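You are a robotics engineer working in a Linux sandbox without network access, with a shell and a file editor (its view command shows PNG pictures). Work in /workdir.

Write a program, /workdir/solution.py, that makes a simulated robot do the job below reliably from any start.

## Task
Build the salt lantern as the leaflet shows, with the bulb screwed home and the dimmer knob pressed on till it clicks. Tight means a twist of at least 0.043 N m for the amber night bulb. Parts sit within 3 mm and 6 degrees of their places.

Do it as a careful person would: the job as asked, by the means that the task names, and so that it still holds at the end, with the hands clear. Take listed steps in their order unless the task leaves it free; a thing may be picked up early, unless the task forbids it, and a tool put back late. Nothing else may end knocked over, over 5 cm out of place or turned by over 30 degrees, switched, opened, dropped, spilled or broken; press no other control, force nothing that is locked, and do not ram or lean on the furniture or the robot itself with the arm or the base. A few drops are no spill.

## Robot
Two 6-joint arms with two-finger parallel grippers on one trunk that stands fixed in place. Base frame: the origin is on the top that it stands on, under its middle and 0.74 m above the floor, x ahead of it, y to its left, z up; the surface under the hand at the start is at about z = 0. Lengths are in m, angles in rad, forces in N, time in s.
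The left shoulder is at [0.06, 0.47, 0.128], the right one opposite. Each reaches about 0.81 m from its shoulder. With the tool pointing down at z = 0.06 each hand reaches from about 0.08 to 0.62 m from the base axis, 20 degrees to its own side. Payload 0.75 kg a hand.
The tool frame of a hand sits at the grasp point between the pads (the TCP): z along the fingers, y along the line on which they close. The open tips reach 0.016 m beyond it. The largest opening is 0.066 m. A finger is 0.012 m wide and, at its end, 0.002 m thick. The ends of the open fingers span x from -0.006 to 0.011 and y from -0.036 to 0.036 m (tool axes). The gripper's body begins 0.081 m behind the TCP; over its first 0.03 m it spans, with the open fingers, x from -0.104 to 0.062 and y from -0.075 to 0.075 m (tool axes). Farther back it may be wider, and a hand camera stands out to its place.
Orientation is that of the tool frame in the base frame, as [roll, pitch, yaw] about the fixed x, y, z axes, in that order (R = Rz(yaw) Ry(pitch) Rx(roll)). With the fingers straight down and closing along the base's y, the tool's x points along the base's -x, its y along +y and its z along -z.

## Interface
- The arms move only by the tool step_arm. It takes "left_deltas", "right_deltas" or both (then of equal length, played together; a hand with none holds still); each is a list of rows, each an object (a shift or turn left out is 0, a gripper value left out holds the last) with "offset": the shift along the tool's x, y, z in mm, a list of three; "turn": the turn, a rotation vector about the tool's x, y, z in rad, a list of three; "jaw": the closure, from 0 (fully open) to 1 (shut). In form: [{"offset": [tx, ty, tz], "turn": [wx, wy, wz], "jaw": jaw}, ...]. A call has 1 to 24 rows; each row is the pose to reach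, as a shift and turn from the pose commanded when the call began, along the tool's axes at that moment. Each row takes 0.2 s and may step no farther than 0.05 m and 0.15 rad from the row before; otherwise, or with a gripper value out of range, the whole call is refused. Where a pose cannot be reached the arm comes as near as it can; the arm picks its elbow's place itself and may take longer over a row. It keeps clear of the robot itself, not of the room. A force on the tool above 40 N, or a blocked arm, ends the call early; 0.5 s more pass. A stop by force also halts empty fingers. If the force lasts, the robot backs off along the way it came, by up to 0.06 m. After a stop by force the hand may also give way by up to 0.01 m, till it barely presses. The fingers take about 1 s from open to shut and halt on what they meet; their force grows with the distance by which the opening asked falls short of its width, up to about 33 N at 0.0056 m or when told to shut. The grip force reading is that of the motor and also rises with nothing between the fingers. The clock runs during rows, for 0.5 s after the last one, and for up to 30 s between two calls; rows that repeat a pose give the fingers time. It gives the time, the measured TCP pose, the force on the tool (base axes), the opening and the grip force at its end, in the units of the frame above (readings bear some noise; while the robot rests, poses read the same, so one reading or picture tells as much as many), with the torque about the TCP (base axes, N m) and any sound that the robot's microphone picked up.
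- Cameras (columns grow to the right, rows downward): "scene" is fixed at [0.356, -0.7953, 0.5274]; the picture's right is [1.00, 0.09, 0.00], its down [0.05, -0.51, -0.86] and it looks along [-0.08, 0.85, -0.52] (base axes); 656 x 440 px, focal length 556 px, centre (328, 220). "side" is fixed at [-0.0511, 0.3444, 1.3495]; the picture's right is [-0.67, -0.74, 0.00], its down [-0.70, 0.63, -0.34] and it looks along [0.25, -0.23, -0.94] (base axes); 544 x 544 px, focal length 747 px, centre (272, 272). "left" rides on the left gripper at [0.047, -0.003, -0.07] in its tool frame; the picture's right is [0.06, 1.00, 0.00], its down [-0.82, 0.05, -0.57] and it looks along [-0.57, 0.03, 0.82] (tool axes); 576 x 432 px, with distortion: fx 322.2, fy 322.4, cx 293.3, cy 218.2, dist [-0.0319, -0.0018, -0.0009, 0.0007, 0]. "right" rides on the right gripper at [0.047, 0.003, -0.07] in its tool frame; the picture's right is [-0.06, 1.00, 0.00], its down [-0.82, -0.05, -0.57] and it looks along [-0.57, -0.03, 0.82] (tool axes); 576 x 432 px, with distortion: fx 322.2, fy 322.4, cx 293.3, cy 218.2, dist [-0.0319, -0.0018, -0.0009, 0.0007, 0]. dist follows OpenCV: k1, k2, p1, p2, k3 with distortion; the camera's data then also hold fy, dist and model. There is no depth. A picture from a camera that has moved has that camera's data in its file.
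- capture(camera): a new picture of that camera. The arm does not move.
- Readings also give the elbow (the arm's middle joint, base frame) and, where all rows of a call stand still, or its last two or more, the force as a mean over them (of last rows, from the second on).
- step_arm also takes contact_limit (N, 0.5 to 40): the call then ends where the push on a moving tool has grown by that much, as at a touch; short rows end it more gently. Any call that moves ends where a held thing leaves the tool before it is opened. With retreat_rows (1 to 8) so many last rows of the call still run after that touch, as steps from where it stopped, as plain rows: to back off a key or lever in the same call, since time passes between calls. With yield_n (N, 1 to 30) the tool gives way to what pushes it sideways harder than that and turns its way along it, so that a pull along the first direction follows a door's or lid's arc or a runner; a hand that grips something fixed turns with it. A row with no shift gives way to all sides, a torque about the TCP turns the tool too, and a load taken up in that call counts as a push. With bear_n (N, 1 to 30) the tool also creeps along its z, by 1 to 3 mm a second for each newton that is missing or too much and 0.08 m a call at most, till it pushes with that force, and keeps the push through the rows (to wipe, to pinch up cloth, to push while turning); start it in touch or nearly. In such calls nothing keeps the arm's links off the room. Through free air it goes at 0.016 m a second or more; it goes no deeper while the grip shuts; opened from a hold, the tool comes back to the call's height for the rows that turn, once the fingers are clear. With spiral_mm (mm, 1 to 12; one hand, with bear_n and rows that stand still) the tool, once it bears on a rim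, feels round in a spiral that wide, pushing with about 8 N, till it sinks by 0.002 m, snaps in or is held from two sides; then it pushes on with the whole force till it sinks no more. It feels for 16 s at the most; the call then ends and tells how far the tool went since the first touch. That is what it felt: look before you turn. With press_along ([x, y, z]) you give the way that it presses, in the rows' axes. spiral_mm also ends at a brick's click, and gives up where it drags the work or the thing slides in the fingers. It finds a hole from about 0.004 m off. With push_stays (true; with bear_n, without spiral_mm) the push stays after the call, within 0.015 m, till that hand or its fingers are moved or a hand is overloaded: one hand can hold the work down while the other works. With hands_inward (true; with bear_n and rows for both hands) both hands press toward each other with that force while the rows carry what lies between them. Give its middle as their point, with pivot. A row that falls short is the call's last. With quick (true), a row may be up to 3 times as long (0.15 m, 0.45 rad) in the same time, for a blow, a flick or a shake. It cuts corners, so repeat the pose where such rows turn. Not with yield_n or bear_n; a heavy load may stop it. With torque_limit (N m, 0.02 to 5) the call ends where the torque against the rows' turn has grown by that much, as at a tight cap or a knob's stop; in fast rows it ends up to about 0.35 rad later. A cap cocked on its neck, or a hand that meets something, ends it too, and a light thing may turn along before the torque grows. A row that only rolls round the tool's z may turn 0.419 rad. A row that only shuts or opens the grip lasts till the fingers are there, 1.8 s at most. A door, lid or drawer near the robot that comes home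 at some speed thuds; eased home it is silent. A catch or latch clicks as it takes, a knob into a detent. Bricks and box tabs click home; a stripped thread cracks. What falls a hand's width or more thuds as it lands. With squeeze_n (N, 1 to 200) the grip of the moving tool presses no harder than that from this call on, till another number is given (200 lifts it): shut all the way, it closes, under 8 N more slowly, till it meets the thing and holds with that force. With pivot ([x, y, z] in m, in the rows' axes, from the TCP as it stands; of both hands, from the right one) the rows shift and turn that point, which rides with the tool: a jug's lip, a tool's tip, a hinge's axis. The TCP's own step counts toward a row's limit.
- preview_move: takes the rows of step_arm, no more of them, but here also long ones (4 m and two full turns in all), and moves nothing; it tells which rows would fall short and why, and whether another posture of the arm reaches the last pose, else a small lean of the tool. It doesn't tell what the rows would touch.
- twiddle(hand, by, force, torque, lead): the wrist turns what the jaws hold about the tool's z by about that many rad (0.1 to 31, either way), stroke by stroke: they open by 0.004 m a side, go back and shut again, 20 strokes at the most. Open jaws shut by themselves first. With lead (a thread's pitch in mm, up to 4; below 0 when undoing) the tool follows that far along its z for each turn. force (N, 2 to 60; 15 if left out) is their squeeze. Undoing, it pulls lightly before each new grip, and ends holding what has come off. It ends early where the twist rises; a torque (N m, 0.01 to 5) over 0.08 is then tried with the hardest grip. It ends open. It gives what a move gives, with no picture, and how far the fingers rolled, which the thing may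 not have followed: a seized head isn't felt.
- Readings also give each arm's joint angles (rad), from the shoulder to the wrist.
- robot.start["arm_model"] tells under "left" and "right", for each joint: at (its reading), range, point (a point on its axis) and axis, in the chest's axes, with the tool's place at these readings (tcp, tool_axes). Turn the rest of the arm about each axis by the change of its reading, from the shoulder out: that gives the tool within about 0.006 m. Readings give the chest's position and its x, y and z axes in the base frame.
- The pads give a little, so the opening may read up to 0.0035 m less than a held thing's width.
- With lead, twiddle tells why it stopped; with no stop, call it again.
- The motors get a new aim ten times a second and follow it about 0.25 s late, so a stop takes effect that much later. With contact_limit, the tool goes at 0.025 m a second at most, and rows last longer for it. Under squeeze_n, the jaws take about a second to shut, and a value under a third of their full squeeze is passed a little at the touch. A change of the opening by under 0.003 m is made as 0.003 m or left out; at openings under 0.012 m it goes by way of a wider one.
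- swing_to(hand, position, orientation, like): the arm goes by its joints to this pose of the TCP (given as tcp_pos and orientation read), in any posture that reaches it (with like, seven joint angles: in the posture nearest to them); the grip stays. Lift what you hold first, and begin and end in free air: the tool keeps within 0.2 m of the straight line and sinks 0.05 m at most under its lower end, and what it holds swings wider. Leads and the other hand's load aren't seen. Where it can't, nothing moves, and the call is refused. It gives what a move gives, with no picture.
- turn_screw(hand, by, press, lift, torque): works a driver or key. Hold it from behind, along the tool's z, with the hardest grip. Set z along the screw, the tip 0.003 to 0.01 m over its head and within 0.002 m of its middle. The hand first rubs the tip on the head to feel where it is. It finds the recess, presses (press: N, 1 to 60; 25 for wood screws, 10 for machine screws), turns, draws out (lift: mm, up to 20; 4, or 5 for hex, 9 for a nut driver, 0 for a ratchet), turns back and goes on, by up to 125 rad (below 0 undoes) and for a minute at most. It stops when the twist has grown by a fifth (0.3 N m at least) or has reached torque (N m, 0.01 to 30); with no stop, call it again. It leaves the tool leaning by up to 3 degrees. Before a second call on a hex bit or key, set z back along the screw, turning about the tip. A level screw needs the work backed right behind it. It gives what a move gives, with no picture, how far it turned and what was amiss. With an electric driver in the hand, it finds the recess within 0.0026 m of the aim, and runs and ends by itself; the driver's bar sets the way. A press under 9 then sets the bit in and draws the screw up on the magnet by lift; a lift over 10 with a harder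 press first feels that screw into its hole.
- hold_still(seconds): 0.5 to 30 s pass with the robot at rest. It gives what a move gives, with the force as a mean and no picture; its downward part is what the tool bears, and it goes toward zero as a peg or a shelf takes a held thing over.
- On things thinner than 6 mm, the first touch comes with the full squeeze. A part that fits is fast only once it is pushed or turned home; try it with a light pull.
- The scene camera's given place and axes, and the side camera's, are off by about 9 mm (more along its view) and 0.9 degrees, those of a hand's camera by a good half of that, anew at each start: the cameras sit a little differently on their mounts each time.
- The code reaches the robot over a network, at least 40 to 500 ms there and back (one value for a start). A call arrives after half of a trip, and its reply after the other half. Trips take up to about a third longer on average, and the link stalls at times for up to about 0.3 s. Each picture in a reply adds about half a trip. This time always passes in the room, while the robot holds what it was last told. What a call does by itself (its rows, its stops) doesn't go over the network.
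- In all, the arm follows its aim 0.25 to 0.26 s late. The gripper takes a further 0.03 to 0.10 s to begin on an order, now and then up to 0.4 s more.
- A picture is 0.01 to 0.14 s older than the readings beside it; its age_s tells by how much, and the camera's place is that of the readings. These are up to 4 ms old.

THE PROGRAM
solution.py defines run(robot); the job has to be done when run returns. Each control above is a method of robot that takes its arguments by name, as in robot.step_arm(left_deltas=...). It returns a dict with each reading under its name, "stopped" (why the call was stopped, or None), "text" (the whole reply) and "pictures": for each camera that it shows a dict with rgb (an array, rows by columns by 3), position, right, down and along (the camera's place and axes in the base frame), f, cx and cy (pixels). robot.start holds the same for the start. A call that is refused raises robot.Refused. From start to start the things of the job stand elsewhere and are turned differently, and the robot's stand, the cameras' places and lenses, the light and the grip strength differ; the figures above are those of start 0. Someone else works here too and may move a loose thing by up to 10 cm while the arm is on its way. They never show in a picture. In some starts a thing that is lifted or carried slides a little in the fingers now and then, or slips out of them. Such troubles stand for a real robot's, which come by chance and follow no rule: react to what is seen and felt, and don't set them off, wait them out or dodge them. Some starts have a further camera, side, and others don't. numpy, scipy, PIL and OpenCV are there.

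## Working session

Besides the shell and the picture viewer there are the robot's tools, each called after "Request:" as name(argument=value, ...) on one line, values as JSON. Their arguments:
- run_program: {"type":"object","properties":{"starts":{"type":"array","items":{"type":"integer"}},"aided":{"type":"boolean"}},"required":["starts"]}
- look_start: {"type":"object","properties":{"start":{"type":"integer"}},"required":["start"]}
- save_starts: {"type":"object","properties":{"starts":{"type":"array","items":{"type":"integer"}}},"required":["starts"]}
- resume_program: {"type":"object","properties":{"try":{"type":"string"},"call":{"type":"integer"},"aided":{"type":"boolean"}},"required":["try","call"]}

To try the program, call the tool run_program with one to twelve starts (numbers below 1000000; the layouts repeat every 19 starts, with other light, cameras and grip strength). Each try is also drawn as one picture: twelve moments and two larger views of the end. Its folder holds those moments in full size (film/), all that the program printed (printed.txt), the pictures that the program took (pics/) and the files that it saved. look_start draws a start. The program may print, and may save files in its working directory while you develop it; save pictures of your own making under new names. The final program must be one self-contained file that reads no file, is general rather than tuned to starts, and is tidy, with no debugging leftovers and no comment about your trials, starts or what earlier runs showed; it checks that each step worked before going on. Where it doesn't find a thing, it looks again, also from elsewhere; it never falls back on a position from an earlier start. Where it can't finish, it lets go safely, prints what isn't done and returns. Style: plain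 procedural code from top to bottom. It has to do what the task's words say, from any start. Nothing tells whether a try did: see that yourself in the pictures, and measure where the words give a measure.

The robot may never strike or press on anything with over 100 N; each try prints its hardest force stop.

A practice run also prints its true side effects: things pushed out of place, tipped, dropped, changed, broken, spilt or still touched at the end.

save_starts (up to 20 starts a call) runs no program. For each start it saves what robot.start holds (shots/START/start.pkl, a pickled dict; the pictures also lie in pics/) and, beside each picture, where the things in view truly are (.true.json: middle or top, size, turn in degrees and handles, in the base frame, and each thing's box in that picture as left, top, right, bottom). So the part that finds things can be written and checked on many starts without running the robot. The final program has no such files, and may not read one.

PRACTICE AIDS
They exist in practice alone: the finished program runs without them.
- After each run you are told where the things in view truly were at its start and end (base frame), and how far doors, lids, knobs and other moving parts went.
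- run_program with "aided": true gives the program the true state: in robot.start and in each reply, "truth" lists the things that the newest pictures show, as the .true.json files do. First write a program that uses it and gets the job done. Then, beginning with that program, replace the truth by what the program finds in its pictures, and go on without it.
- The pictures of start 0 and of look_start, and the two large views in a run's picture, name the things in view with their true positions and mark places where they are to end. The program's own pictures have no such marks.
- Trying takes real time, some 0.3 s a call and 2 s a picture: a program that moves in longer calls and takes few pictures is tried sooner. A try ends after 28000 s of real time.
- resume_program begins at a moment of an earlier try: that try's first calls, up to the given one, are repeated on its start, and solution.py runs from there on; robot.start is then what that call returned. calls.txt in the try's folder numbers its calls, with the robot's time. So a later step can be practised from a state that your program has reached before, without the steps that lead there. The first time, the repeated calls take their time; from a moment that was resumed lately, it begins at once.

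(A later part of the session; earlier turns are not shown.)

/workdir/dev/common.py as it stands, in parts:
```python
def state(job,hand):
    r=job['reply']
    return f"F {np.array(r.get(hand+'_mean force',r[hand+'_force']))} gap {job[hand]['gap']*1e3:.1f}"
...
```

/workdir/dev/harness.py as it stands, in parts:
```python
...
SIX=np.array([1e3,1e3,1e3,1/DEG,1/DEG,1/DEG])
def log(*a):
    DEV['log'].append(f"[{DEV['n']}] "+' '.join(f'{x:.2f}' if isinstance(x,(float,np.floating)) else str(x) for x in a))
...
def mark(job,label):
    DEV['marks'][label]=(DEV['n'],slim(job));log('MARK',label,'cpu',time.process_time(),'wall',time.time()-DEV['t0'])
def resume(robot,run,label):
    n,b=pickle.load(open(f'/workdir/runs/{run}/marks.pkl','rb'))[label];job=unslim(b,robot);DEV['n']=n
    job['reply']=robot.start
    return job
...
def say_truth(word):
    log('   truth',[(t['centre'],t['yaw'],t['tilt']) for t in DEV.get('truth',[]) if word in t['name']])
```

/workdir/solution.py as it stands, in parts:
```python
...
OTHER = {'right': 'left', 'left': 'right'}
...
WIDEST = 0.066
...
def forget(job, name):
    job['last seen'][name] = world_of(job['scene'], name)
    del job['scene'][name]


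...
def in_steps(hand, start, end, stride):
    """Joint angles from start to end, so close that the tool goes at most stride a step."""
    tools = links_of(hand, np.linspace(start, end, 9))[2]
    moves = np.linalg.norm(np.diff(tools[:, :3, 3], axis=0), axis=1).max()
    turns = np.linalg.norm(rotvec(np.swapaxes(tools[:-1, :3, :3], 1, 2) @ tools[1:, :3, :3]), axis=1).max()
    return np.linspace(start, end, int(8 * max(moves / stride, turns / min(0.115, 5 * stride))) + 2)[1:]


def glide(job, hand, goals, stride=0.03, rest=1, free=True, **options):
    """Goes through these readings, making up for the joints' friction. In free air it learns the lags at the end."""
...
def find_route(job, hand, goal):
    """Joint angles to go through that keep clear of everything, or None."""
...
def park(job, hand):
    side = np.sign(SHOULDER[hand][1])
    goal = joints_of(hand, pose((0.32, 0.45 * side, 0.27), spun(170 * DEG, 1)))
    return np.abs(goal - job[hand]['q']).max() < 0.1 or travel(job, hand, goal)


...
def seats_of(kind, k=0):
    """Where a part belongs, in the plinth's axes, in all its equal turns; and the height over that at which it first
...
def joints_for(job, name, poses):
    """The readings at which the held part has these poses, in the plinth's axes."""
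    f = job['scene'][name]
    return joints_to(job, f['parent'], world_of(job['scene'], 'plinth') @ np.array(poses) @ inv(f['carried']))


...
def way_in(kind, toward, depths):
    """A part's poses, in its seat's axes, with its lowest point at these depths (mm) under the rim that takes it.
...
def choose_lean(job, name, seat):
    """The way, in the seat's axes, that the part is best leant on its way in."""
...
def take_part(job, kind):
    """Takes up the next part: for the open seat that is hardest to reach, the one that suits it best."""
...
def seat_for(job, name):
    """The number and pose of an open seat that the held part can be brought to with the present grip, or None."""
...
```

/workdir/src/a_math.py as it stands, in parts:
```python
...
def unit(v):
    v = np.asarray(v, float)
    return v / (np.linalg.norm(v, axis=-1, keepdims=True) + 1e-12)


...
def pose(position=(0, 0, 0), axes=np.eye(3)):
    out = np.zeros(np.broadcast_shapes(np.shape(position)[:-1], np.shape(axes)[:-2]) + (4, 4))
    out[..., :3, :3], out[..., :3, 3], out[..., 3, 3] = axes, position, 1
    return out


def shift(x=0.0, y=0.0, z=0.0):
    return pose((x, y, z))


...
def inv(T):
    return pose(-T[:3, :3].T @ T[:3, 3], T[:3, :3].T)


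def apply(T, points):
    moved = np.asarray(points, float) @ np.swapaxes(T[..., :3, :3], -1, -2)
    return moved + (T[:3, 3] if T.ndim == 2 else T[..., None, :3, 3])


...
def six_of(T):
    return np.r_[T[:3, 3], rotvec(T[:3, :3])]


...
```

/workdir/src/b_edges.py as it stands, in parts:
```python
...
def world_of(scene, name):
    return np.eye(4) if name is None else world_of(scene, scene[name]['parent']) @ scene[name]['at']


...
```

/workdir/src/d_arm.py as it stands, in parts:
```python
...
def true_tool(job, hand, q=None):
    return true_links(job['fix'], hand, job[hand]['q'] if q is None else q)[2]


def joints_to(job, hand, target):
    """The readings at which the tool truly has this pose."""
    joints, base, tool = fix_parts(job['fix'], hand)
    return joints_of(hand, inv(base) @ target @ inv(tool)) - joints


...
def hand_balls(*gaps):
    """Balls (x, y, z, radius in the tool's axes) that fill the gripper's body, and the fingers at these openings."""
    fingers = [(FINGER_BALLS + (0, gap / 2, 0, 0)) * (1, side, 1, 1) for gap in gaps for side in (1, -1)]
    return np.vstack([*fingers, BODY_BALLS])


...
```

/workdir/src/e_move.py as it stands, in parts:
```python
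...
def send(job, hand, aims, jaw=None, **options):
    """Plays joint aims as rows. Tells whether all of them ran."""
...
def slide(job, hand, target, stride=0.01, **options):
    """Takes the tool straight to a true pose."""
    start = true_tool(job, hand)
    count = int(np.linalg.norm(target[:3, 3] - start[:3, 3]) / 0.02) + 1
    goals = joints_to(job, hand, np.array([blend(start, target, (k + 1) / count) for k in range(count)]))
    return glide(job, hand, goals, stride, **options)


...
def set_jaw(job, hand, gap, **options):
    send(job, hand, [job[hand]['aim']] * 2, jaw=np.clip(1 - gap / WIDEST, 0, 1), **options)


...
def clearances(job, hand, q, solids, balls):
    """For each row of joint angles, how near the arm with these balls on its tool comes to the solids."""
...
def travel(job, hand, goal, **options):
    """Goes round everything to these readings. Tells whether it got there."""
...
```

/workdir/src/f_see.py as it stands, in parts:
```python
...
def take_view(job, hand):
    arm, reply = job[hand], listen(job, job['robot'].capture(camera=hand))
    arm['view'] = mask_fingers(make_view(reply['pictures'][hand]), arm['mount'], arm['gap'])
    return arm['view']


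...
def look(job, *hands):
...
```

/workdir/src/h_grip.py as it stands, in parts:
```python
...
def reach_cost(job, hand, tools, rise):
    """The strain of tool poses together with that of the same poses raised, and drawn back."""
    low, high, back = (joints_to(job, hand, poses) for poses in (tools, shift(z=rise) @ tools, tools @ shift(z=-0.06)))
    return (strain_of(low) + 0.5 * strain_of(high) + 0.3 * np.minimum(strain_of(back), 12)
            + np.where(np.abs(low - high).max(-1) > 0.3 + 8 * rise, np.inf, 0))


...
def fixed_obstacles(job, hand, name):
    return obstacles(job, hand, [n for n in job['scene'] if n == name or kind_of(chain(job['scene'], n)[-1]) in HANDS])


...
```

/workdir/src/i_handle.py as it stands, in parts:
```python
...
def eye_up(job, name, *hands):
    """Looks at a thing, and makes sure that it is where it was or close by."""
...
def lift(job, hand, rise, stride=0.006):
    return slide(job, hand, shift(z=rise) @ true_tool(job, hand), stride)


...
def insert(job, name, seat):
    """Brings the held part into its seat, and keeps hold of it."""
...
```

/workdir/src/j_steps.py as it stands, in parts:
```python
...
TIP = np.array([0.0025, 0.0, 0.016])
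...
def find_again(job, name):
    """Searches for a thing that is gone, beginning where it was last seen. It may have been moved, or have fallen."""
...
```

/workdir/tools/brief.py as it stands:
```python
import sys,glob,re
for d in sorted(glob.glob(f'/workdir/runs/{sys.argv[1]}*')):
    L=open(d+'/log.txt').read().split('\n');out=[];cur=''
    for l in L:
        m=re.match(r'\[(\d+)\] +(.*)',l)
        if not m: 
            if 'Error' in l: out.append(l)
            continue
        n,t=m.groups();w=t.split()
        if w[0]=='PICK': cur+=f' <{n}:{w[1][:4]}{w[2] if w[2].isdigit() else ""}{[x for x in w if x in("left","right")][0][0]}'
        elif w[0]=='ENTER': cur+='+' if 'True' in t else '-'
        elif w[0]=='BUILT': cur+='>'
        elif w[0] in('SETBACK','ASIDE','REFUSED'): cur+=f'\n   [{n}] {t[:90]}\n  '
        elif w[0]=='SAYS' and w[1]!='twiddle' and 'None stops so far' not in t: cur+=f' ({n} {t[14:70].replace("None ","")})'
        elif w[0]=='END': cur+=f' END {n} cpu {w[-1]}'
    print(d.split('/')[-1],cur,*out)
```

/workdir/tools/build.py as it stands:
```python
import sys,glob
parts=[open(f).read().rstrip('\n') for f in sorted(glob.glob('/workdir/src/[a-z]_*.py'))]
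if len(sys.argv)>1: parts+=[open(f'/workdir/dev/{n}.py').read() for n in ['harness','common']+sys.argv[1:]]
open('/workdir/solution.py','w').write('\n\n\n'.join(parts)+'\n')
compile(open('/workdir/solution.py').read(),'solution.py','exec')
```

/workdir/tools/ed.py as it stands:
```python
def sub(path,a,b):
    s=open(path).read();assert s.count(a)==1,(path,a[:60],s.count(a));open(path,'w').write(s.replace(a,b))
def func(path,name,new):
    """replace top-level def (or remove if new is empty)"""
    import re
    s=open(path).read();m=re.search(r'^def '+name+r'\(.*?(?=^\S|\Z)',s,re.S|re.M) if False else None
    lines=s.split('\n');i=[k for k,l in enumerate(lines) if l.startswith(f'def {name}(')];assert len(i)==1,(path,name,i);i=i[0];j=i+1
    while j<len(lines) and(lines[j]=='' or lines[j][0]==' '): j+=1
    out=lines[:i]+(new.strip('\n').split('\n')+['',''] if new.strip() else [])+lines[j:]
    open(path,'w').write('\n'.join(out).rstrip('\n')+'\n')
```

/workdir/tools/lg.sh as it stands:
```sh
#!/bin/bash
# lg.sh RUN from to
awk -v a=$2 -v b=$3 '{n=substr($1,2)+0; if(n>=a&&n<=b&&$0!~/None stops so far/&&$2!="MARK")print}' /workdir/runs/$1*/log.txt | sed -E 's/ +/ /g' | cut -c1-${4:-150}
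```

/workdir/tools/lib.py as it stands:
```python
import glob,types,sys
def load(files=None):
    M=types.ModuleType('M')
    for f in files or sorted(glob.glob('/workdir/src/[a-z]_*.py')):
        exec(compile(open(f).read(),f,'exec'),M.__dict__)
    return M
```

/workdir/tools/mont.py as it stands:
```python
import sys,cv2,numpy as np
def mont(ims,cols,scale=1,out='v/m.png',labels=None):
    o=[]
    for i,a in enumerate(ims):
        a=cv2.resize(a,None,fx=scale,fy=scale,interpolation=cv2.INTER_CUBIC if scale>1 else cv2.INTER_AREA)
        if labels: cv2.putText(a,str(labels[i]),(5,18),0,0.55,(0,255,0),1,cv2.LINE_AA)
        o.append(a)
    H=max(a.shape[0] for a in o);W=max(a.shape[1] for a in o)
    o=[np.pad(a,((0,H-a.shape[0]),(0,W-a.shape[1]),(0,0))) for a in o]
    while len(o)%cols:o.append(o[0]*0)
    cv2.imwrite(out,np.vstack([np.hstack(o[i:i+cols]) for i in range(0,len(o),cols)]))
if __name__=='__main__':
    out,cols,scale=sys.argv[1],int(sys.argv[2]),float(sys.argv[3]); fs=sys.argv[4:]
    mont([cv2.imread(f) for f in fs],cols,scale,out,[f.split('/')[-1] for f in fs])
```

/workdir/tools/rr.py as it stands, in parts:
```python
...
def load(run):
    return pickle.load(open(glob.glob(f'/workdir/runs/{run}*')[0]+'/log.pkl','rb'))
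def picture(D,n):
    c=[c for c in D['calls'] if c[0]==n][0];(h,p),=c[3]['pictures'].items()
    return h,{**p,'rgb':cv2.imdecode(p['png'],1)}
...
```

```bash
cd /workdir && python3 tools/brief.py 024 | cut -c1-260 | grep -v "^ *$" | head -70; cat src/g_hunt.py
```

```text
024_start19  <32:knobr+> (79 heard: snap) <80:reflr+> <112:bulbr <127:bulbl+> <189:post3r+> <221:post2r+> <252:post0r+> <284:post1r+> <316:tile1l+> <350:tile0l+> <382:tile2l+> <416:tile3l+> <448:roofl+> <478:domer+> END 507 cpu 83.36
024_start20  <33:knobr+> (76 heard: snap) <77:reflr (87 stopped in row 9 (right hand): the held thing left the t)
   [87] SETBACK reflector the reflector slipped out of the fingers
   <96:reflr+> <127:bulbr <141:bulbl+> <204:post2l+> <237:post3r+> <267:post1r+> <298:post0r+> <329:tile2l+> <359:tile3l+> <395:tile0l (406 stopped in row 13 (left hand): the held thing left the t)
   [406] SETBACK tile the tile slipped out of the fingers
   [413] SETBACK tile the tile seems to lie where the hands cannot take it
   [419] SETBACK tile the tile seems to lie where the hands cannot take it
   [425] SETBACK tile the tile seems to lie where the hands cannot take it
   [431] SETBACK tile the tile seems to lie where the hands cannot take it
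   [439] SETBACK tile the tile seems to lie where the hands cannot take it
   [447] SETBACK tile the tile seems to lie where the hands cannot take it
   [453] SETBACK tile the tile seems to lie where the hands cannot take it
   [461] SETBACK tile the tile seems to lie where the hands cannot take it
   END 462 cpu 113.86
024_start21  <40:knobr-+> (93 heard: snap) <94:reflr+> <127:bulbr <142:bulbl+> <215:post3r+> <248:post1r+> <282:post0r+> <315:post2r+> <344:tile1l <358:tile1r+> <400:tile0l+> <437:tile3l+> <472:tile2l+> <504:roofl+> <534:domer+> END 564 cpu 95.76
024_start25  <32:knobr+> (71 heard: snap) <72:reflr (84 stopped in row 8 (right hand): the held thing left the t)
   [84] SETBACK reflector the reflector slipped out of the fingers
   <94:reflr+> <128:bulbr <144:bulbl+> <206:post2l+> <238:post3r+> <270:post1r+> <301:post0r+> <332:tile0l+> <363:tile1l+> <401:tile3l+> <437:tile2l+> <473:roofl (482 stopped in row 9 (left hand): the held thing left the to)
   [482] SETBACK roof the roof slipped out of the fingers
   <489:roofl+> <521:domer+> END 553 cpu 98.77
024_start26  <43:knobl-+> (93 heard: snap) <94:refll+> <129:bulbr <142:bulbl+> <212:post2l+> <246:post1l+> <278:post0r+> <309:post3r+> <341:tile0l+> <374:tile3l+> <406:tile1l+> <441:tile2l+> <472:roofl+> <504:domer+> END 537 cpu 82.49
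024_start27  <38:knobr+> (80 heard: snap) <81:reflr+> <115:bulbr <131:bulbl <149:bulbr+>
   [206] SETBACK tightening the bulb the bulb is not screwed home
   <225:post2r+> <256:post1r+> <284:post0r+> <313:post3r+> <344:tile0r+> <378:tile1l <390:tile1r+> <425:tile2l+> <461:tile3l+> <494:roofl+> <524:domer+> END 559 cpu 89.14
024_start28  <32:knobr+> (75 heard: snap) <76:reflr+> <114:bulbr <128:bulbl+> <193:post1r+> <226:post3r+> <258:post0r+> <288:post2r+> <317:tile1l-----
   [375] SETBACK tile the tile has swung in the fingers
   <380:tile1r <395:tile1l+> <434:tile0l+> <473:tile3l+> <509:tile2l+> <541:roofl+> <570:domer+> END 600 cpu 90.14
024_start29  <38:knobr+> (82 heard: snap) <83:reflr+> <113:bulbr <128:bulbl+> <195:post3r+> <226:post0r+> <259:post1r+> <292:post2r+> <322:tile0r+> <354:tile1l+> <392:tile3l+> <422:tile2l+> <451:roofl+> <481:domer+> END 511 cpu 77.14
024_start30  <56:knobr+> (98 heard: snap) <99:reflr+> <133:bulbr <147:bulbl+> <211:post3r+> <245:post1r+> <276:post2r+> <308:post0r+> <338:tile0r+> <374:tile3l+> <407:tile2l+> <441:tile1l+> <471:roofl+> <501:domer+> END 534 cpu 90.90
024_start32  <33:knobr+>
   [63] SETBACK pressing the knob the knob is out of reach
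   (78 heard: snap) <79:refll+> <113:bulbr <126:bulbl+> <195:post2l+> <228:post1l+> <259:post0r+> <289:post3r+> <322:tile0l+> <356:tile3l+> <393:tile1l+> <429:tile2l+> <460:roofl+> <491:domer (503 stopped in row 13 (right hand): the held thing left the )
   [503] SETBACK dome the dome slipped out of the fingers
   <512:domel+> END 542 cpu 89.87
024_start36  <37:knobr+> (78 heard: snap) <79:reflr+> <112:bulbl <128:bulbr+> <194:post3r+> <226:post1r+> <255:post2r+> <287:post0r+> <318:tile0r+> <355:tile1r+> <386:tile2l+> <420:tile3l+> <452:roofl+> <482:domer+> END 510 cpu 78.48
024_start37  <32:knobr+> (77 heard: snap) <78:refll+> <111:bulbr <126:bulbl+> <192:post2l+> <226:post1l+> <258:post0r+> <289:post3r+> <323:tile0l+> <356:tile3l+> <392:tile2l+> <423:tile1l+> <455:roofl+> <488:domer+> END 518 cpu 73.37
# ---------------------------------------------------------------- finding a part that has fallen
# A shot is a camera's pose with its view. A fallen part may lie in any attitude, so several shots are used at once.

BOXES = {'post': (0.013, 0.013, POST_HIGH / 2), 'tile': (0.006, 0.045, TILE_HIGH / 2), 'roof': (0.073, 0.073, ROOF_HIGH / 2)}


def still_life(job, shots):
    """A copy of the job without the arms and the lost parts, with the shots as cameras; and their views."""
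    scene = {name: dict(f) for name, f in job['scene'].items()
             if kind_of(chain(job['scene'], name)[-1]) not in HANDS and not (name in PARTS and is_lost(job, name))}
    scene.update({f'shot {k}': frame(camera) for k, (camera, _) in enumerate(shots)})
    return {**job, 'scene': scene}, {f'shot {k}': view for k, (_, view) in enumerate(shots)}


def unexplained(scene, eye, view):
    """The view with the edges of the known things, and all of the leaflet, blotted out."""
    blind, back = view['blind'].copy(), inv(world_of(scene, eye))
    for name, (points, pixels, normals) in visible_edges(scene, eye, view).items():
        along = normals[:, ::-1] * (1, -1) * 0.0025 * view['focal'][0] / apply(back @ world_of(scene, name), points)[:, 2:]
        cv2.polylines(blind, np.int32(np.rint(np.stack([pixels - along, pixels + along], 1))), False, 1, 4)
    sheet = apply(back @ world_of(scene, 'leaflet'), SHAPES['leaflet']['edges'][:, :3])
    if (sheet[:, 2] > 0.03).any():
        cv2.fillConvexPoly(blind, cv2.convexHull(np.int32(project(view, sheet[sheet[:, 2] > 0.03]))), 1)
    return {**{key: value for key, value in view.items() if isinstance(key, str)}, 'blind': blind}


def long_edges(view, count):
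    """The ends, in pixels, of the longest straight edges that are not blotted out."""
    planes = cv2.split(np.uint8(np.clip(view['image'], 0, 255)))
    lines = [cv2.createLineSegmentDetector().detect(plane)[0] for plane in (planes[0], planes[2])]
    ends = np.vstack([np.zeros((1, 2, 2))] + [found.reshape(-1, 2, 2) for found in lines if found is not None])
    pixels = ends[:, :1] + np.linspace(0, 1, 12)[:, None] * (ends[:, 1:] - ends[:, :1])
    way = np.broadcast_to(ends[:, 1:] - ends[:, :1], pixels.shape)
    scores = np.linalg.norm(way[:, 0], axis=1) * edge_score(view, pixels, way[..., ::-1] * (1, -1), 3)
    return ends[best_few(scores, ends.mean(1), 4, count)]


def clearness(shot, points, tangents, slack):
    """How clear an edge each of these points (world's axes) lies on."""
    camera, view = shot
    pixels = project(view, apply(inv(camera), points))
    way = project(view, apply(inv(camera), points + 0.1 * MM * tangents)) - pixels
    return edge_score(view, pixels[..., None, :], way[..., None, ::-1] * (1, -1), slack)


def edges_in_space(shots):
    """The two ends of straight edges that the shots agree on."""
    heights = np.column_stack(grid_of(*[np.arange(0.002, 0.16, 0.003)] * 2))[..., None]
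    for shot in shots:
        for pixels in long_edges(shot[1], 10):
            ends = on_level(shot[1], shot[0], pixels, heights)
            way = ends[:, 1:] - ends[:, :1]
            points = ends[:, :1] + np.linspace(0, 1, 10)[:, None] * way
            scores = sum(clearness(other, points, unit(way), 3).mean(1) for other in shots if other is not shot)
            scores[np.linalg.norm(way[:, 0], axis=1) > 0.16] = -np.inf
            yield from ends[best_few(scores - heights.sum(1)[:, 0], heights[..., 0], 0.008, 2)]


def box_guesses(kind, shots):
    """Poses of a post, a tile or the roof that have one of its long edges on an edge of the shots, with their scores."""
    half = np.array(BOXES[kind])
    rows = prism(rectangle(0, 0, 2 * half[0], 2 * half[1]), 0, 2 * half[2], 10 * MM)
    tips = [pose(half * (1, 1, 2) - half[axis] * np.eye(3)[axis], np.roll(np.eye(3), 2 - axis, 1))
            for axis in range(3) if half[axis] > 0.04]
    for ends in edges_in_space(shots):
        along, length = unit(ends[1] - ends[0]), np.linalg.norm(ends[1] - ends[0])
        across = unit(np.cross(along, (0.11, 0.23, 0.97)))
        play = np.clip(half.max() - length / 2, 0, 0.04) + 0.004
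        step, roll, flip = grid_of(np.arange(-play, play, 0.003), np.arange(60) * 6 * DEG, (0, np.pi))
        lines = (pose(ends.mean(0), np.column_stack([across, np.cross(along, across), along]))
                 @ flat(0.0, 0.0, step, roll) @ pose(axes=spun(flip, 0)))
        poses = np.vstack([lines @ inv(tip) for tip in tips])
        poses = poses[apply(poses, rows[:, :3])[..., 2].min(1) > -0.004]
        points, axes = apply(poses, rows[:, :3]), np.swapaxes(poses[:, :3, :3], 1, 2)
        scores = np.zeros(len(poses))
        for shot in shots:
            sight = unit(shot[0][:3, 3] - points)
            facing = np.maximum((sight * (rows[:, 6:9] @ axes)).sum(2), (sight * (rows[:, 9:12] @ axes)).sum(2)) > 0.04
            scores += (facing * clearness(shot, points, rows[:, 3:6] @ axes, 3)).sum(1)
        yield from ((scores[i], poses[i]) for i in np.argsort(-scores)[:1])


def box_poses(still, views, kind):
    """The likeliest poses of a post, a tile or the roof, in all the turns that leave its bulk the same."""
    scene, middle = still['scene'], shift(z=BOXES[kind][2])
    shots = [(world_of(scene, eye), unexplained(scene, eye, view)) for eye, view in views.items()]
    solids = obstacles(still, None)
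    guesses = [guess for guess in box_guesses(kind, shots) if depth_to(solids, (guess[1] @ middle)[None, :3, 3])[0] > 0]
    if not guesses:
        return []
    scores, poses = (np.array(column) for column in zip(*guesses))
    turns = [middle @ turn(x=flip) @ turn(z=k * np.pi / 2) @ inv(middle)
             for flip in (0, np.pi)[:1 + (kind != 'tile')] for k in range(4 if kind == 'post' else 1)]
    places = np.c_[(poses @ middle)[:, :3, 3], 0.04 * np.abs(poses[:, :3, 0 if kind == 'tile' else 2])]
    return [poses[i] @ other for i in best_few(scores, places, 0.004, 5) for other in turns]


def round_poses(still, views, kind):
    """The likeliest poses of a round part, in each attitude that it can rest in."""
    poses = []
    for eye, view in views.items():
        camera = world_of(still['scene'], eye)
        for rest in RESTS[kind]:
            points, tangents = outline_of(SHAPES[kind], apply(inv(rest), 0.35 * UP))
            marks = np.c_[apply(rest, points)[:, :2], np.full(len(points), apply(rest, points)[:, 2].mean()), tangents @ rest[:3, :3].T]
            yaws = [0.0] if abs(rest[2, 2]) > 0.99 else np.arange(0, 360, 10) * DEG
            for place in search(view, camera, marks[::2], 0.004, yaws, TABLE, 10, cell=1.5 * MM):
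                for level in (0.004, RACK_TOP, MAT_TOP + PLINTH_HIGH):
                    at = pose((camera[:3, 3] - place[:3, 3]) * (level - 0.004) / camera[2, 3]) @ place @ rest
                    hues = [hue_share(other, world_of(still['scene'], name), kind, at) for name, other in views.items()]
                    poses.append((np.sum(hues) * (np.sort(hues)[-2] > 0.4), at))
    return [at for hue, at in sorted(poses, key=lambda pair: -pair[0])[:24] if hue]


def hunt(job, name, shots):
    """Enters a lost part if the shots show it."""
    kind = kind_of(name)
    still, views = still_life(job, shots)
    poses = (box_poses if kind in BOXES else round_poses)(still, views, kind)
    solids = obstacles(still, None)
    for f in try_poses(still, views, name, poses, doubt_of(4, 4, 6, 6 * (kind in BOXES)), (8, 4, 3)):
        core = apply(still['scene']['board']['at'] @ f['at'], SHAPES[kind]['solids'][:1, :3])
        if f['support'] > 0.62 and f['count'] > 60 and depth_to(solids, core)[0] > 0:
            put(job, name, unsunk(kind, f['at']), doubt_of(1.5, 1.5, 1.5, 1.5 * (kind in BOXES)))
            job['scene'][name]['fallen'] = True
            return True
    return False


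def find_fallen(job, name, last):
    """Looks for a lost part from three sides at a time: first round the point where it was last, then farther off."""
    for x, y in ((0, 0), (0, 0), (-0.12, 0), (0, 0.16), (0, -0.16), (0.1, 0)):
        spots = patch(-0.1, 0.1, -0.1, 0.1, 0.02) + (last[0] + x, last[1] + y, 0)
        hand = 'right' if spots[:, 1].mean() < 0.05 else 'left'
        park(job, OTHER[hand])
        shots = []
        for heights in ((80, 70, 60), (60, 50, 70), (55, 65, 45)):
            if go_to_look(job, hand, spots, (0.32, 0.28, 0.37), np.array(heights) * DEG, avoid=job['looked from']):
                view = look(job, hand)[hand + ' eye']
                shots.append((world_of(job['scene'], hand + ' eye'), view))
                job['looked from'] = job['looked from'][-3:] + [shots[-1][0][:3, 3]]
        if not is_lost(job, name) or (len(shots) > 1 and hunt(job, name, shots)):
            return True
    return False
```

View /workdir/runs/024_start20/film.png

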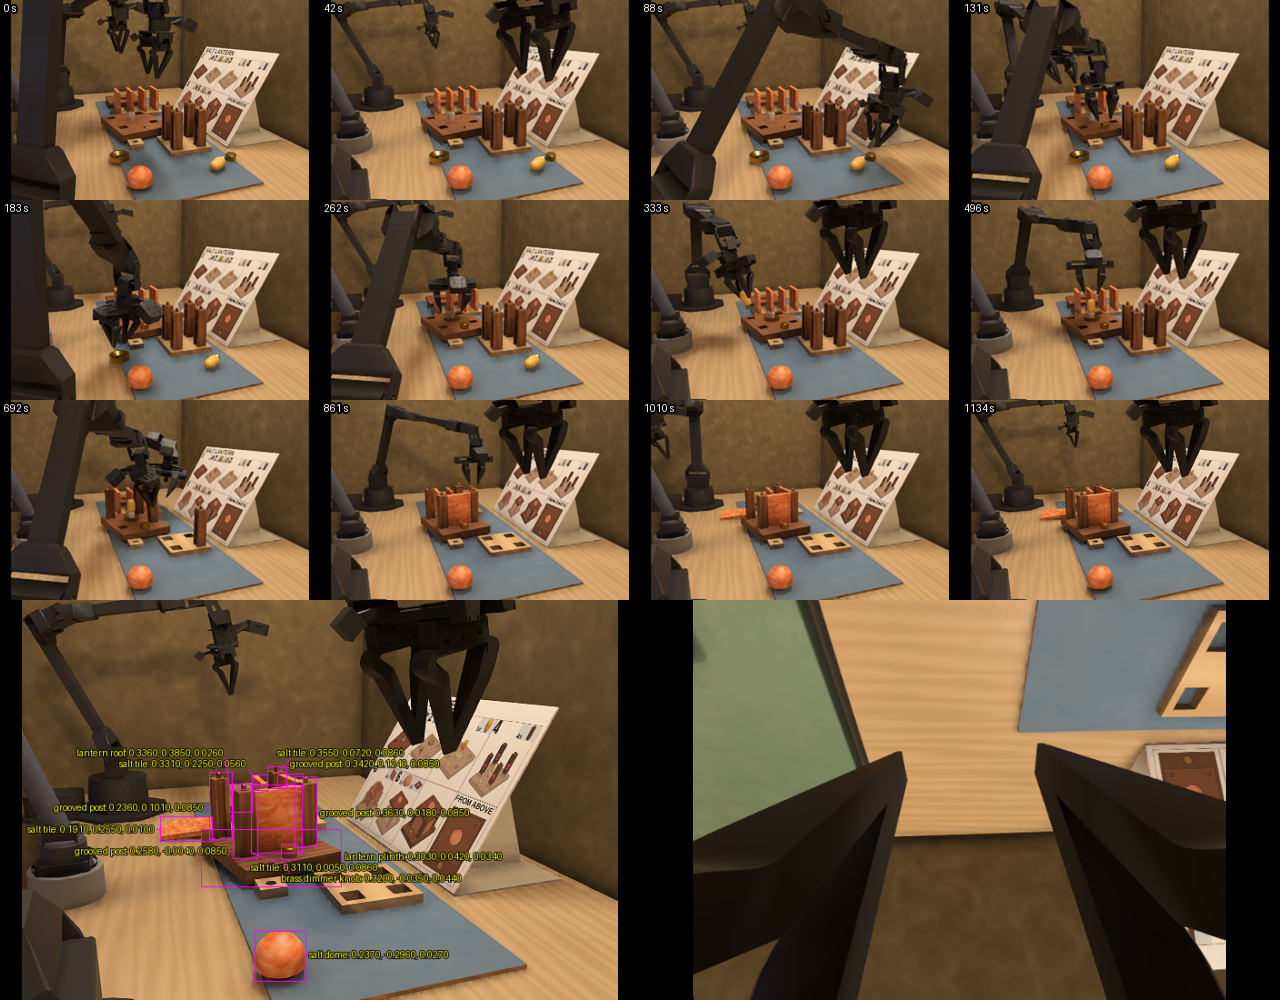

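```bash
cd /workdir && grep -n "MARK step 1[2-5] " runs/024_start20/log.txt | cut -c1-60; cat > dev/e8.py <<'E'
def experiment(robot):
    job=resume(robot,'024_start20','step 13');scene=job['scene']
    name='tile 0';find_again(job,name);at=world_of(scene,name);log('tile',at[:3,3]*1e3,at[:3,:3].round(2).tolist());say_truth('tile')
    mark(job,'found')
    hand='left';up=np.sign(at[2,0])*at[:3,0];options=[]
    for a in (-1,1):
        for b in (-1,1):
            corner=apply(at,np.array([0,a*0.045,0.05+b*0.05]));d=-unit(a*at[:3,1]+b*at[:3,2])
            for s in (1,-1):
                axes=np.column_stack([s*d,np.cross(-up,s*d),-up])
                T=pose(corner+0.017*d-0.0045*up,axes)@pose(-TIP)
                options.append((reach_cost(job,hand,T[None],0.03)[0]+100*corner[2],clearances(job,hand,joints_to(job,hand,T@shift(z=-0.01)),fixed_obstacles(job,hand,name),hand_balls(0.06))[0],T))
    log([(round(o[0],1),round(o[1]*1e3)) for o in options])
    T=min([o for o in options if o[1]>0.004],key=lambda o:o[0])[2];hold=inv(at)@T
    set_jaw(job,hand,0.06)
    travel(job,hand,joints_to(job,hand,T@shift(z=-0.05)));eye_up(job,name,hand)
    slide(job,hand,world_of(scene,name)@hold@shift(z=-0.02),0.004);eye_up(job,name,hand)
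    slide(job,hand,world_of(scene,name)@hold,0.003,free=False);log(six_of(inv(world_of(scene,name)@hold)@true_tool(job,hand))*SIX,state(job,hand))
    look(job,hand);mark(job,'at corner')
    set_jaw(job,hand,0.0,squeeze_n=15)
    for k in range(3): send(job,hand,[job[hand]['aim']]*3);log(state(job,hand),job['reply'][hand+'_gripper_force'])
    look(job,hand)
    for k in range(3):
        lift(job,hand,0.012,0.003);log(state(job,hand));take_view(job,hand);robot.capture(camera='scene');say_truth('tile')
E
python3 tools/build.py e8; sed -n 404,408p runs/024_start20/calls.txt
```

```text
180:[358] MARK step 12 cpu 58.72 wall 983.58
203:[393] MARK step 13 cpu 66.17 wall 1086.99
213:[406] MARK step 14 cpu 68.34 wall 1116.97
215:[413] MARK step 15 cpu 75.02 wall 1135.14
404 954.8 s step_arm
405 955.0 s capture
406 959.1 s step_arm
407 961.0 s swing_to
408 963.9 s step_arm
```

```bash
cd /workdir && sed -i "s/'step 13'/'step 14'/" dev/e8.py && python3 tools/build.py e8
```

```text
(no output)
```

Request:
resume_program(try="024_start20", call=406, aided=true)

```text
start 20: the program ran to its end; ended at 1013 s after 29 calls; force stops 0; side effects: none; picture: runs/025_start20/film.png
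truly, at the start (base frame, m): lantern plinth middle [0.304, 0.041, 0.034], turned 12.0 degrees; brass reflector middle [0.218, -0.157, 0.012], turned -29.0 degrees; grooved post middle [0.371, -0.1, 0.069], turned -90.0 degrees; grooved post middle [0.371, -0.17, 0.069], turned -90.0 degrees; grooved post middle [0.441, -0.1, 0.069], turned -90.0 degrees; grooved post middle [0.441, -0.17, 0.069], turned -90.0 degrees; salt tile middle [0.281, 0.225, 0.056], turned -90.0 degrees; salt tile middle [0.331, 0.225, 0.056], turned -90.0 degrees; salt tile middle [0.381, 0.225, 0.056], turned -90.0 degrees; salt tile middle [0.431, 0.225, 0.056], turned -90.0 degrees; lantern roof middle [0.336, 0.385, 0.026], turned -90.0 degrees; salt dome middle [0.237, -0.296, 0.027], turned -46.0 degrees; amber night bulb middle [0.434, -0.283, 0.019], turned 44.0 degrees; brass dimmer knob middle [0.488, -0.254, 0.014], turned -160.0 degrees; project board middle [0.356, 0.05, 0.011], turned -90.0 degrees; lantern leaflet middle [0.618, 0.028, 0.133], turned -90.0 degrees
truly, at the end (base frame, m): lantern plinth middle [0.304, 0.042, 0.034], turned 12.0 degrees; brass reflector middle [0.3, 0.06, 0.042], turned -62.0 degrees; grooved post middle [0.342, 0.124, 0.085], turned 12.0 degrees; grooved post middle [0.236, 0.101, 0.085], turned 102.0 degrees; grooved post middle [0.363, 0.018, 0.085], turned -78.0 degrees; grooved post middle [0.258, -0.004, 0.085], turned -168.0 degrees; salt tile middle [0.205, 0.271, 0.011], turned -98.0 degrees; salt tile middle [0.331, 0.225, 0.056], turned -90.0 degrees; salt tile middle [0.311, 0.005, 0.086], turned 11.0 degrees; salt tile middle [0.355, 0.072, 0.086], turned 101.0 degrees; lantern roof middle [0.336, 0.385, 0.026], turned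 -90.0 degrees; salt dome middle [0.237, -0.296, 0.027], turned -46.0 degrees; amber night bulb middle [0.3, 0.059, 0.078], turned -98.0 degrees; brass dimmer knob middle [0.32, -0.035, 0.044], turned -45.0 degrees; project board middle [0.356, 0.05, 0.011], turned -90.0 degrees
```

```bash
cd /workdir && tools/lg.sh 025 0 999 260; python3 - <<'E'
import sys;sys.path.insert(0,'tools')
from rr import *
D=load('025');ims=[];lab=[]
for c in D['calls']:
    if c[1]=='capture' and c[0]>409:
        h,p=picture(D,c[0]);ims.append(cv2.resize(p['rgb'],(576,432)));lab.append(str(c[0]))
mont(ims[-10:-4],3,0.85,'v/a.png',lab[-10:-4])
E
```

```text
[413] tile [146.2 263.1 5.8] [[-0.08, -0.1, 0.99], [0.0, -0.99, -0.1], [1.0, -0.01, 0.08]]
[413] truth [([0.191, 0.255, 0.01], -96.0, 94), ([0.331, 0.225, 0.056], -90.0, 0), ([0.311, 0.005, 0.086], 11.0, 0), ([0.355, 0.072, 0.086], 101.0, 0)]
[413] [(np.float64(4.9), 10), (np.float64(4.1), 10), (np.float64(2.1), 5), (np.float64(2.2), 5), (np.float64(1.0), 10), (np.float64(1.0), 10), (np.float64(1.4), 7), (np.float64(inf), 7)]
[417] look ('left',) [False] 
[417] eye tile 0 [0.1 0.3 0.3 0.1 0.2 0.2] 1.00/45
[419] look ('left',) [False] 
[419] eye tile 0 [ 0. 0. -0. -0. -0.2 -0.2] 1.00/48
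[420] [-0. -0.7 -0.1 0.2 0.1 -0. ] F [-1.1 0.1 1.4] gap 60.2
[421] look ('left',) [False] 
[422] SAYS step_arm stopped in row 2 (left hand): the held thing left the tool; the commanded pose is now the measured one stopped in row 2 (left hand): the held thing left the tool; the commanded pose is now the measured one
[423] F [-0.3 -0.2 0.2] gap 0.3 0.60
[424] F [-0.2 -0.1 -0.1] gap 0.3 0.40
[425] F [-0. -0.6 -0.1] gap 0.3 0.50
[426] look ('left',) [False] tile0:0.13/30
[427] F [ 0.4 0.2 -1.6] gap 0.2
[429] truth [([0.205, 0.271, 0.011], -98.0, 95), ([0.331, 0.225, 0.056], -90.0, 0), ([0.311, 0.005, 0.086], 11.0, 0), ([0.355, 0.072, 0.086], 101.0, 0)]
[430] F [-1. -0.5 -2.1] gap 0.2
[432] truth [([0.205, 0.271, 0.011], -98.0, 95), ([0.331, 0.225, 0.056], -90.0, 0), ([0.311, 0.005, 0.086], 11.0, 0), ([0.355, 0.072, 0.086], 101.0, 0)]
[433] F [ 0.2 -0.7 -2.3] gap 0.2
[435] truth [([0.205, 0.271, 0.011], -98.0, 95), ([0.331, 0.225, 0.056], -90.0, 0), ([0.311, 0.005, 0.086], 11.0, 0), ([0.355, 0.072, 0.086], 101.0, 0)]
[435] END cpu 7.42
```

View /workdir/v/a.png

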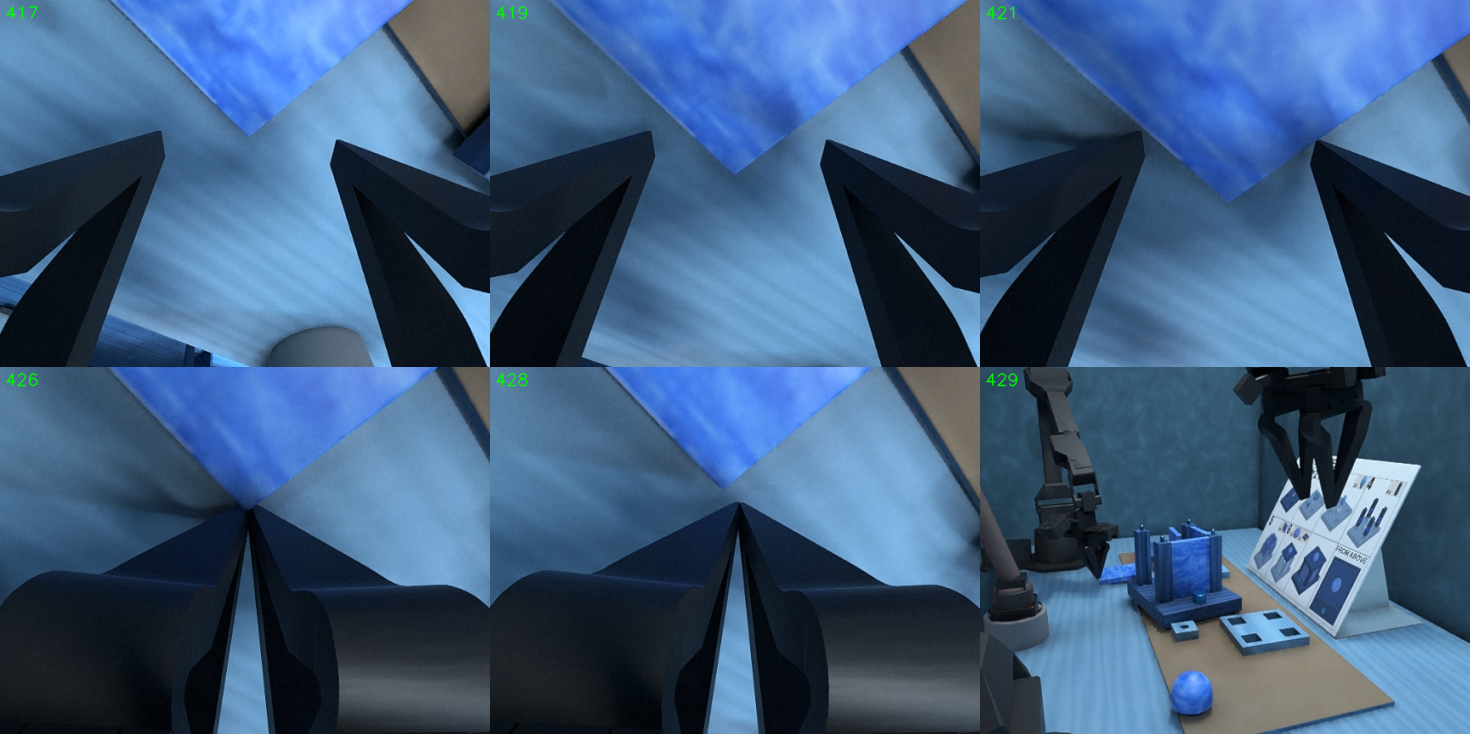

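```bash
cd /workdir && cat > tools/t_drops.py <<'E'
import sys,pickle,glob,re,numpy as np
np.set_printoptions(precision=0,suppress=True,linewidth=200)
n_all=0
for d in sorted(glob.glob('runs/0[12]*')):
    try: L=open(d+'/log.txt').read().split('\n')
    except: continue
    picks=[(int(l[1:l.index(']')]),l.split('PICK ')[1][:14]) for l in L if 'PICK' in l]
    drops=sorted({int(l[1:l.index(']')]) for l in L if 'slipped out' in l})
    if len(picks)>10: n_all+=1
    if not drops: continue
    D=pickle.load(open(d+'/log.pkl','rb'));C={c[0]:c for c in D['calls']}
    for n in drops:
        p=[p for p in picks if p[0]<n]
        if not p: continue
        h='left' if 'left' in p[-1][1] else 'right';r=C[n][3]
        print(d[5:],n,p[-1],np.array(r[h+'_tcp_pos'])*1e3,str(r['stopped'])[:20])
print(n_all)
E
python3 tools/t_drops.py
```

```text
022_start30 137 (125, 'knob left tilt') [153.  63.  36.] stopped in row 5 (le
022_start35 481 (470, 'roof left tilt') [268. 185. 161.] stopped in row 11 (l
022_start39 92 (80, 'reflector righ') [ 226. -161.   54.] stopped in row 1 (ri
023_start35 393 (382, 'tile 3 left ti') [380. 121. 181.] stopped in row 6 (le
024_start20 87 (77, 'reflector righ') [ 224. -168.   54.] stopped in row 9 (ri
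024_start20 406 (395, 'tile 0 left ti') [256. 240. 186.] stopped in row 13 (l
024_start25 84 (72, 'reflector righ') [ 228. -141.   93.] stopped in row 8 (ri
024_start25 482 (473, 'roof left tilt') [337. 435.  68.] stopped in row 9 (le
024_start32 503 (491, 'dome right til') [239. -68. 197.] stopped in row 13 (r
34
```

```bash
cd /workdir && cat runs/022_start*/printed.txt runs/023_start*/printed.txt runs/021*/printed.txt runs/020*/printed.txt 2>/dev/null | sort | uniq -c | sort -rn | head -20; tools/lg.sh 023_start35 382 420 150; python3 tools/rr.py 023_start35 396 398 400 -c 3 -s 0.85
```

```text
     20 The lantern is built.
     12 Setback: the bulb cannot be handed over.
     10 Setback: the bulb seems to lie where the hands cannot take it.
      9 Setback: the bulb is out of reach.
      6 Setback: the tile has swung in the fingers.
      6 Setback: the knob is out of reach.
      5 Setback: what lies there does not look like the knob.
      5 Setback: the bulb is not where it was.
      4 Setback: the knob is not where it was.
      4 Setback: the bulb is not to be found.
      3 Setback: the tile does not go in.
      3 Setback: the bulb is not screwed home.
      3 Not done: bulb, tightening the bulb, post, post, post, post, tile, tile, tile, tile, roof, dome.
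      2 Setback: the knob is not seen in the hand.
      1 Setback: there is no way to carry the tile.
      1 Setback: the tile slipped out of the fingers.
      1 Setback: the roof slipped out of the fingers.
      1 Setback: the reflector slipped out of the fingers.
      1 Setback: the knob slipped out of the fingers.
      1 Setback: the knob is not home.
[382] PICK tile 3 left tilt -10 z 56
[385] eye tile 3 [ 0.1 -0.4 0. 0. 0. -0. ] 0.99/84
[387] eye tile 3 [-0.1 -0.1 0. -0. -0. -0. ] 0.94/85
[390] got [-0.8 0. -0.2] F [0.4 0.2 4.6] gap 11.3
[392] look off slip [-0.2 -0.1 -0.7 -0.2 -0.9 -0.1] 0.97/71
[393] SAYS step_arm stopped in row 6 (left hand): the held thing left the tool; the commanded pose is now the measured one stopped in row 6 (left hand
[393] SETBACK tile the tile slipped out of the fingers
[400] PICK tile 3 left tilt 10 z 70
[404] eye tile 3 [-0.1 -0.2 -3. 0.8 0.1 0.1] 0.93/60
[406] eye tile 3 [-0. -0.1 -0.9 0.6 0.1 0.2] 0.95/60
[409] got [-0.3 0. 0.6] F [0.2 0.6 6.3] gap 11.3
[411] look off slip [-0.4 0.1 -2.6 0.1 -0.1 0. ] 0.91/46
[414] carry off [ 0.6 -1.4 -3.9 -0.4 0. -0. ] F [ 0.4 3.1 -4.5] gap 11.3
[415] carry off [-0.9 0.7 1. 0.1 0.1 0.2] F [-1.5 3.6 -3. ] gap 11.3
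[417] look off [-0. 1.5 3. -0.5 -0.4 -0. ] slip [ 1.5 0.1 -3.4 -0.3 -0.7 -0.1] 0.86/118
[418] carry off [-0.5 -0.9 -0.2 -0.2 0. -0. ] F [-1.7 4.9 -3.8] gap 11.3
[420] look off [-0.2 -1.2 -0.8 -0.4 -0.1 -0.1] slip [ 1.1 0.2 -2.9 -0.4 -1. -0. ] 0.88/121
[420] ENTER tile 3 True 8.47
```

View /workdir/v/a.png

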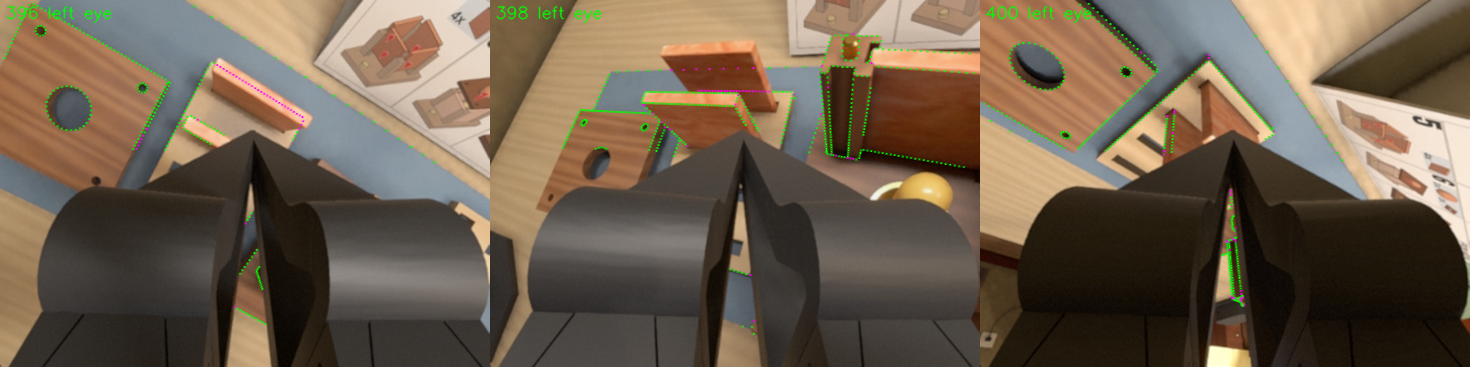

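```bash
cd /workdir && python3 - <<'E'
import sys;sys.path.insert(0,'tools')
from ed import *
sub('src/g_hunt.py',"""        park(job, OTHER[hand])
        shots = []
""","""        park(job, OTHER[hand])
        set_jaw(job, hand, WIDEST)
        shots = []
""")
E
cat > dev/drop.py <<'E'
def drop_tile(job,dice):
    """practice only: takes the next tile and lets it fall somewhere on its way"""
    name=take_part(job,'tile');hand=job['scene'][name]['parent']
    k=job['meant for'];seat=(seat_for(job,name) or (k,seats_of('tile',k)[0][0]))[1]
    goal=joints_for(job,name,seat@way_in('tile',choose_lean(job,name,seat),[-22]))[0] if seat_for(job,name) else joints_to(job,hand,shift(y=-0.1,z=0.12)@true_tool(job,hand))
    route=find_route(job,hand,goal);at=job[hand]['q'];qs=[]
    for g in route: qs+=list(in_steps(hand,at,g,0.01));at=g
    cut=int(len(qs)*dice.uniform(0.25,0.9));done=[g for g in route if any(np.allclose(g,q) for q in qs[:cut])]
    glide(job,hand,done+[qs[cut]]);p=true_tool(job,hand)[:3,3]*1e3
    forget(job,name);set_jaw(job,hand,0.018);send(job,hand,[job[hand]['aim']]*5)
    log('DROP',name,p);return name,hand
E
cat dev/drop.py > dev/e9.py; cat >> dev/e9.py <<'E'
def experiment(robot):
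    job=resume(robot,RUN,LABEL);dice=np.random.default_rng(SEED)
    for k in range(4):
        try: name,hand=drop_tile(job,dice)
        except Setback as e: log('SETBACK',e);continue
        job['built']['gone',k]=name
        park(job,hand);robot.capture(camera='scene');say_truth('tile');mark(job,f'drop {k}')
E
for s in 20 21 29; do grep -B1 "PICK tile" runs/024_start$s/log.txt | grep MARK | head -1 | cut -c1-40; done
cat > tools/ex.sh <<'E'
#!/bin/bash
# ex.sh NAME 'python settings'
cd /workdir; python3 tools/build.py $1; echo "$2" >> solution.py
E
chmod +x tools/ex.sh; tools/ex.sh e9 "RUN,LABEL,SEED='024_start20','step 11',1"
```

```text
[327] MARK step 11 cpu 53.90 wall 904.34
[343] MARK step 10 cpu 64.45 wall 1048.9
[321] MARK step 10 cpu 54.15 wall 946.04
```

Request:
resume_program(try="024_start20", call=327, aided=true)

```text
start 20: the program ran to its end; ended at 918 s after 63 calls; force stops 0; side effects: lan tile2 was dropped, not set down; lan tile3 was dropped, not set down; lan tile0 was dropped, not set down; lan tile1 was dropped, not set down; picture: runs/026_start20/film.png
truly, at the start (base frame, m): lantern plinth middle [0.304, 0.041, 0.034], turned 12.0 degrees; brass reflector middle [0.218, -0.157, 0.012], turned -29.0 degrees; grooved post middle [0.371, -0.1, 0.069], turned -90.0 degrees; grooved post middle [0.371, -0.17, 0.069], turned -90.0 degrees; grooved post middle [0.441, -0.1, 0.069], turned -90.0 degrees; grooved post middle [0.441, -0.17, 0.069], turned -90.0 degrees; salt tile middle [0.281, 0.225, 0.056], turned -90.0 degrees; salt tile middle [0.331, 0.225, 0.056], turned -90.0 degrees; salt tile middle [0.381, 0.225, 0.056], turned -90.0 degrees; salt tile middle [0.431, 0.225, 0.056], turned -90.0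 degrees; lantern roof middle [0.336, 0.385, 0.026], turned -90.0 degrees; salt dome middle [0.237, -0.296, 0.027], turned -46.0 degrees; amber night bulb middle [0.434, -0.283, 0.019], turned 44.0 degrees; brass dimmer knob middle [0.488, -0.254, 0.014], turned -160.0 degrees; project board middle [0.356, 0.05, 0.011], turned -90.0 degrees; lantern leaflet middle [0.618, 0.028, 0.133], turned -90.0 degrees
truly, at the end (base frame, m): lantern plinth middle [0.303, 0.042, 0.034], turned 12.0 degrees; brass reflector middle [0.3, 0.06, 0.042], turned -62.0 degrees; grooved post middle [0.342, 0.124, 0.085], turned 12.0 degrees; grooved post middle [0.236, 0.101, 0.085], turned 102.0 degrees; grooved post middle [0.364, 0.018, 0.085], turned -78.0 degrees; grooved post middle [0.258, -0.004, 0.085], turned -168.0 degrees; salt tile middle [0.235, 0.335, 0.051], turned 175.0 degrees; salt tile middle [0.101, 0.137, 0.006], turned -153.0 degrees; salt tile middle [0.458, 0.122, 0.02], turned -139.0 degrees; salt tile middle [0.472, 0.004, 0.012], turned -168.0 degrees; lantern roof middle [0.336, 0.385, 0.026], turned -90.0 degrees; salt dome middle [0.237, -0.296, 0.027], turned -46.0 degrees; amber night bulb middle [0.3, 0.059, 0.078], turned -99.0 degrees; brass dimmer knob middle [0.32, -0.035, 0.044], turned -45.0 degrees; tray middle [0.306, -0.8, 0.018], turned -90.0 degrees
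```

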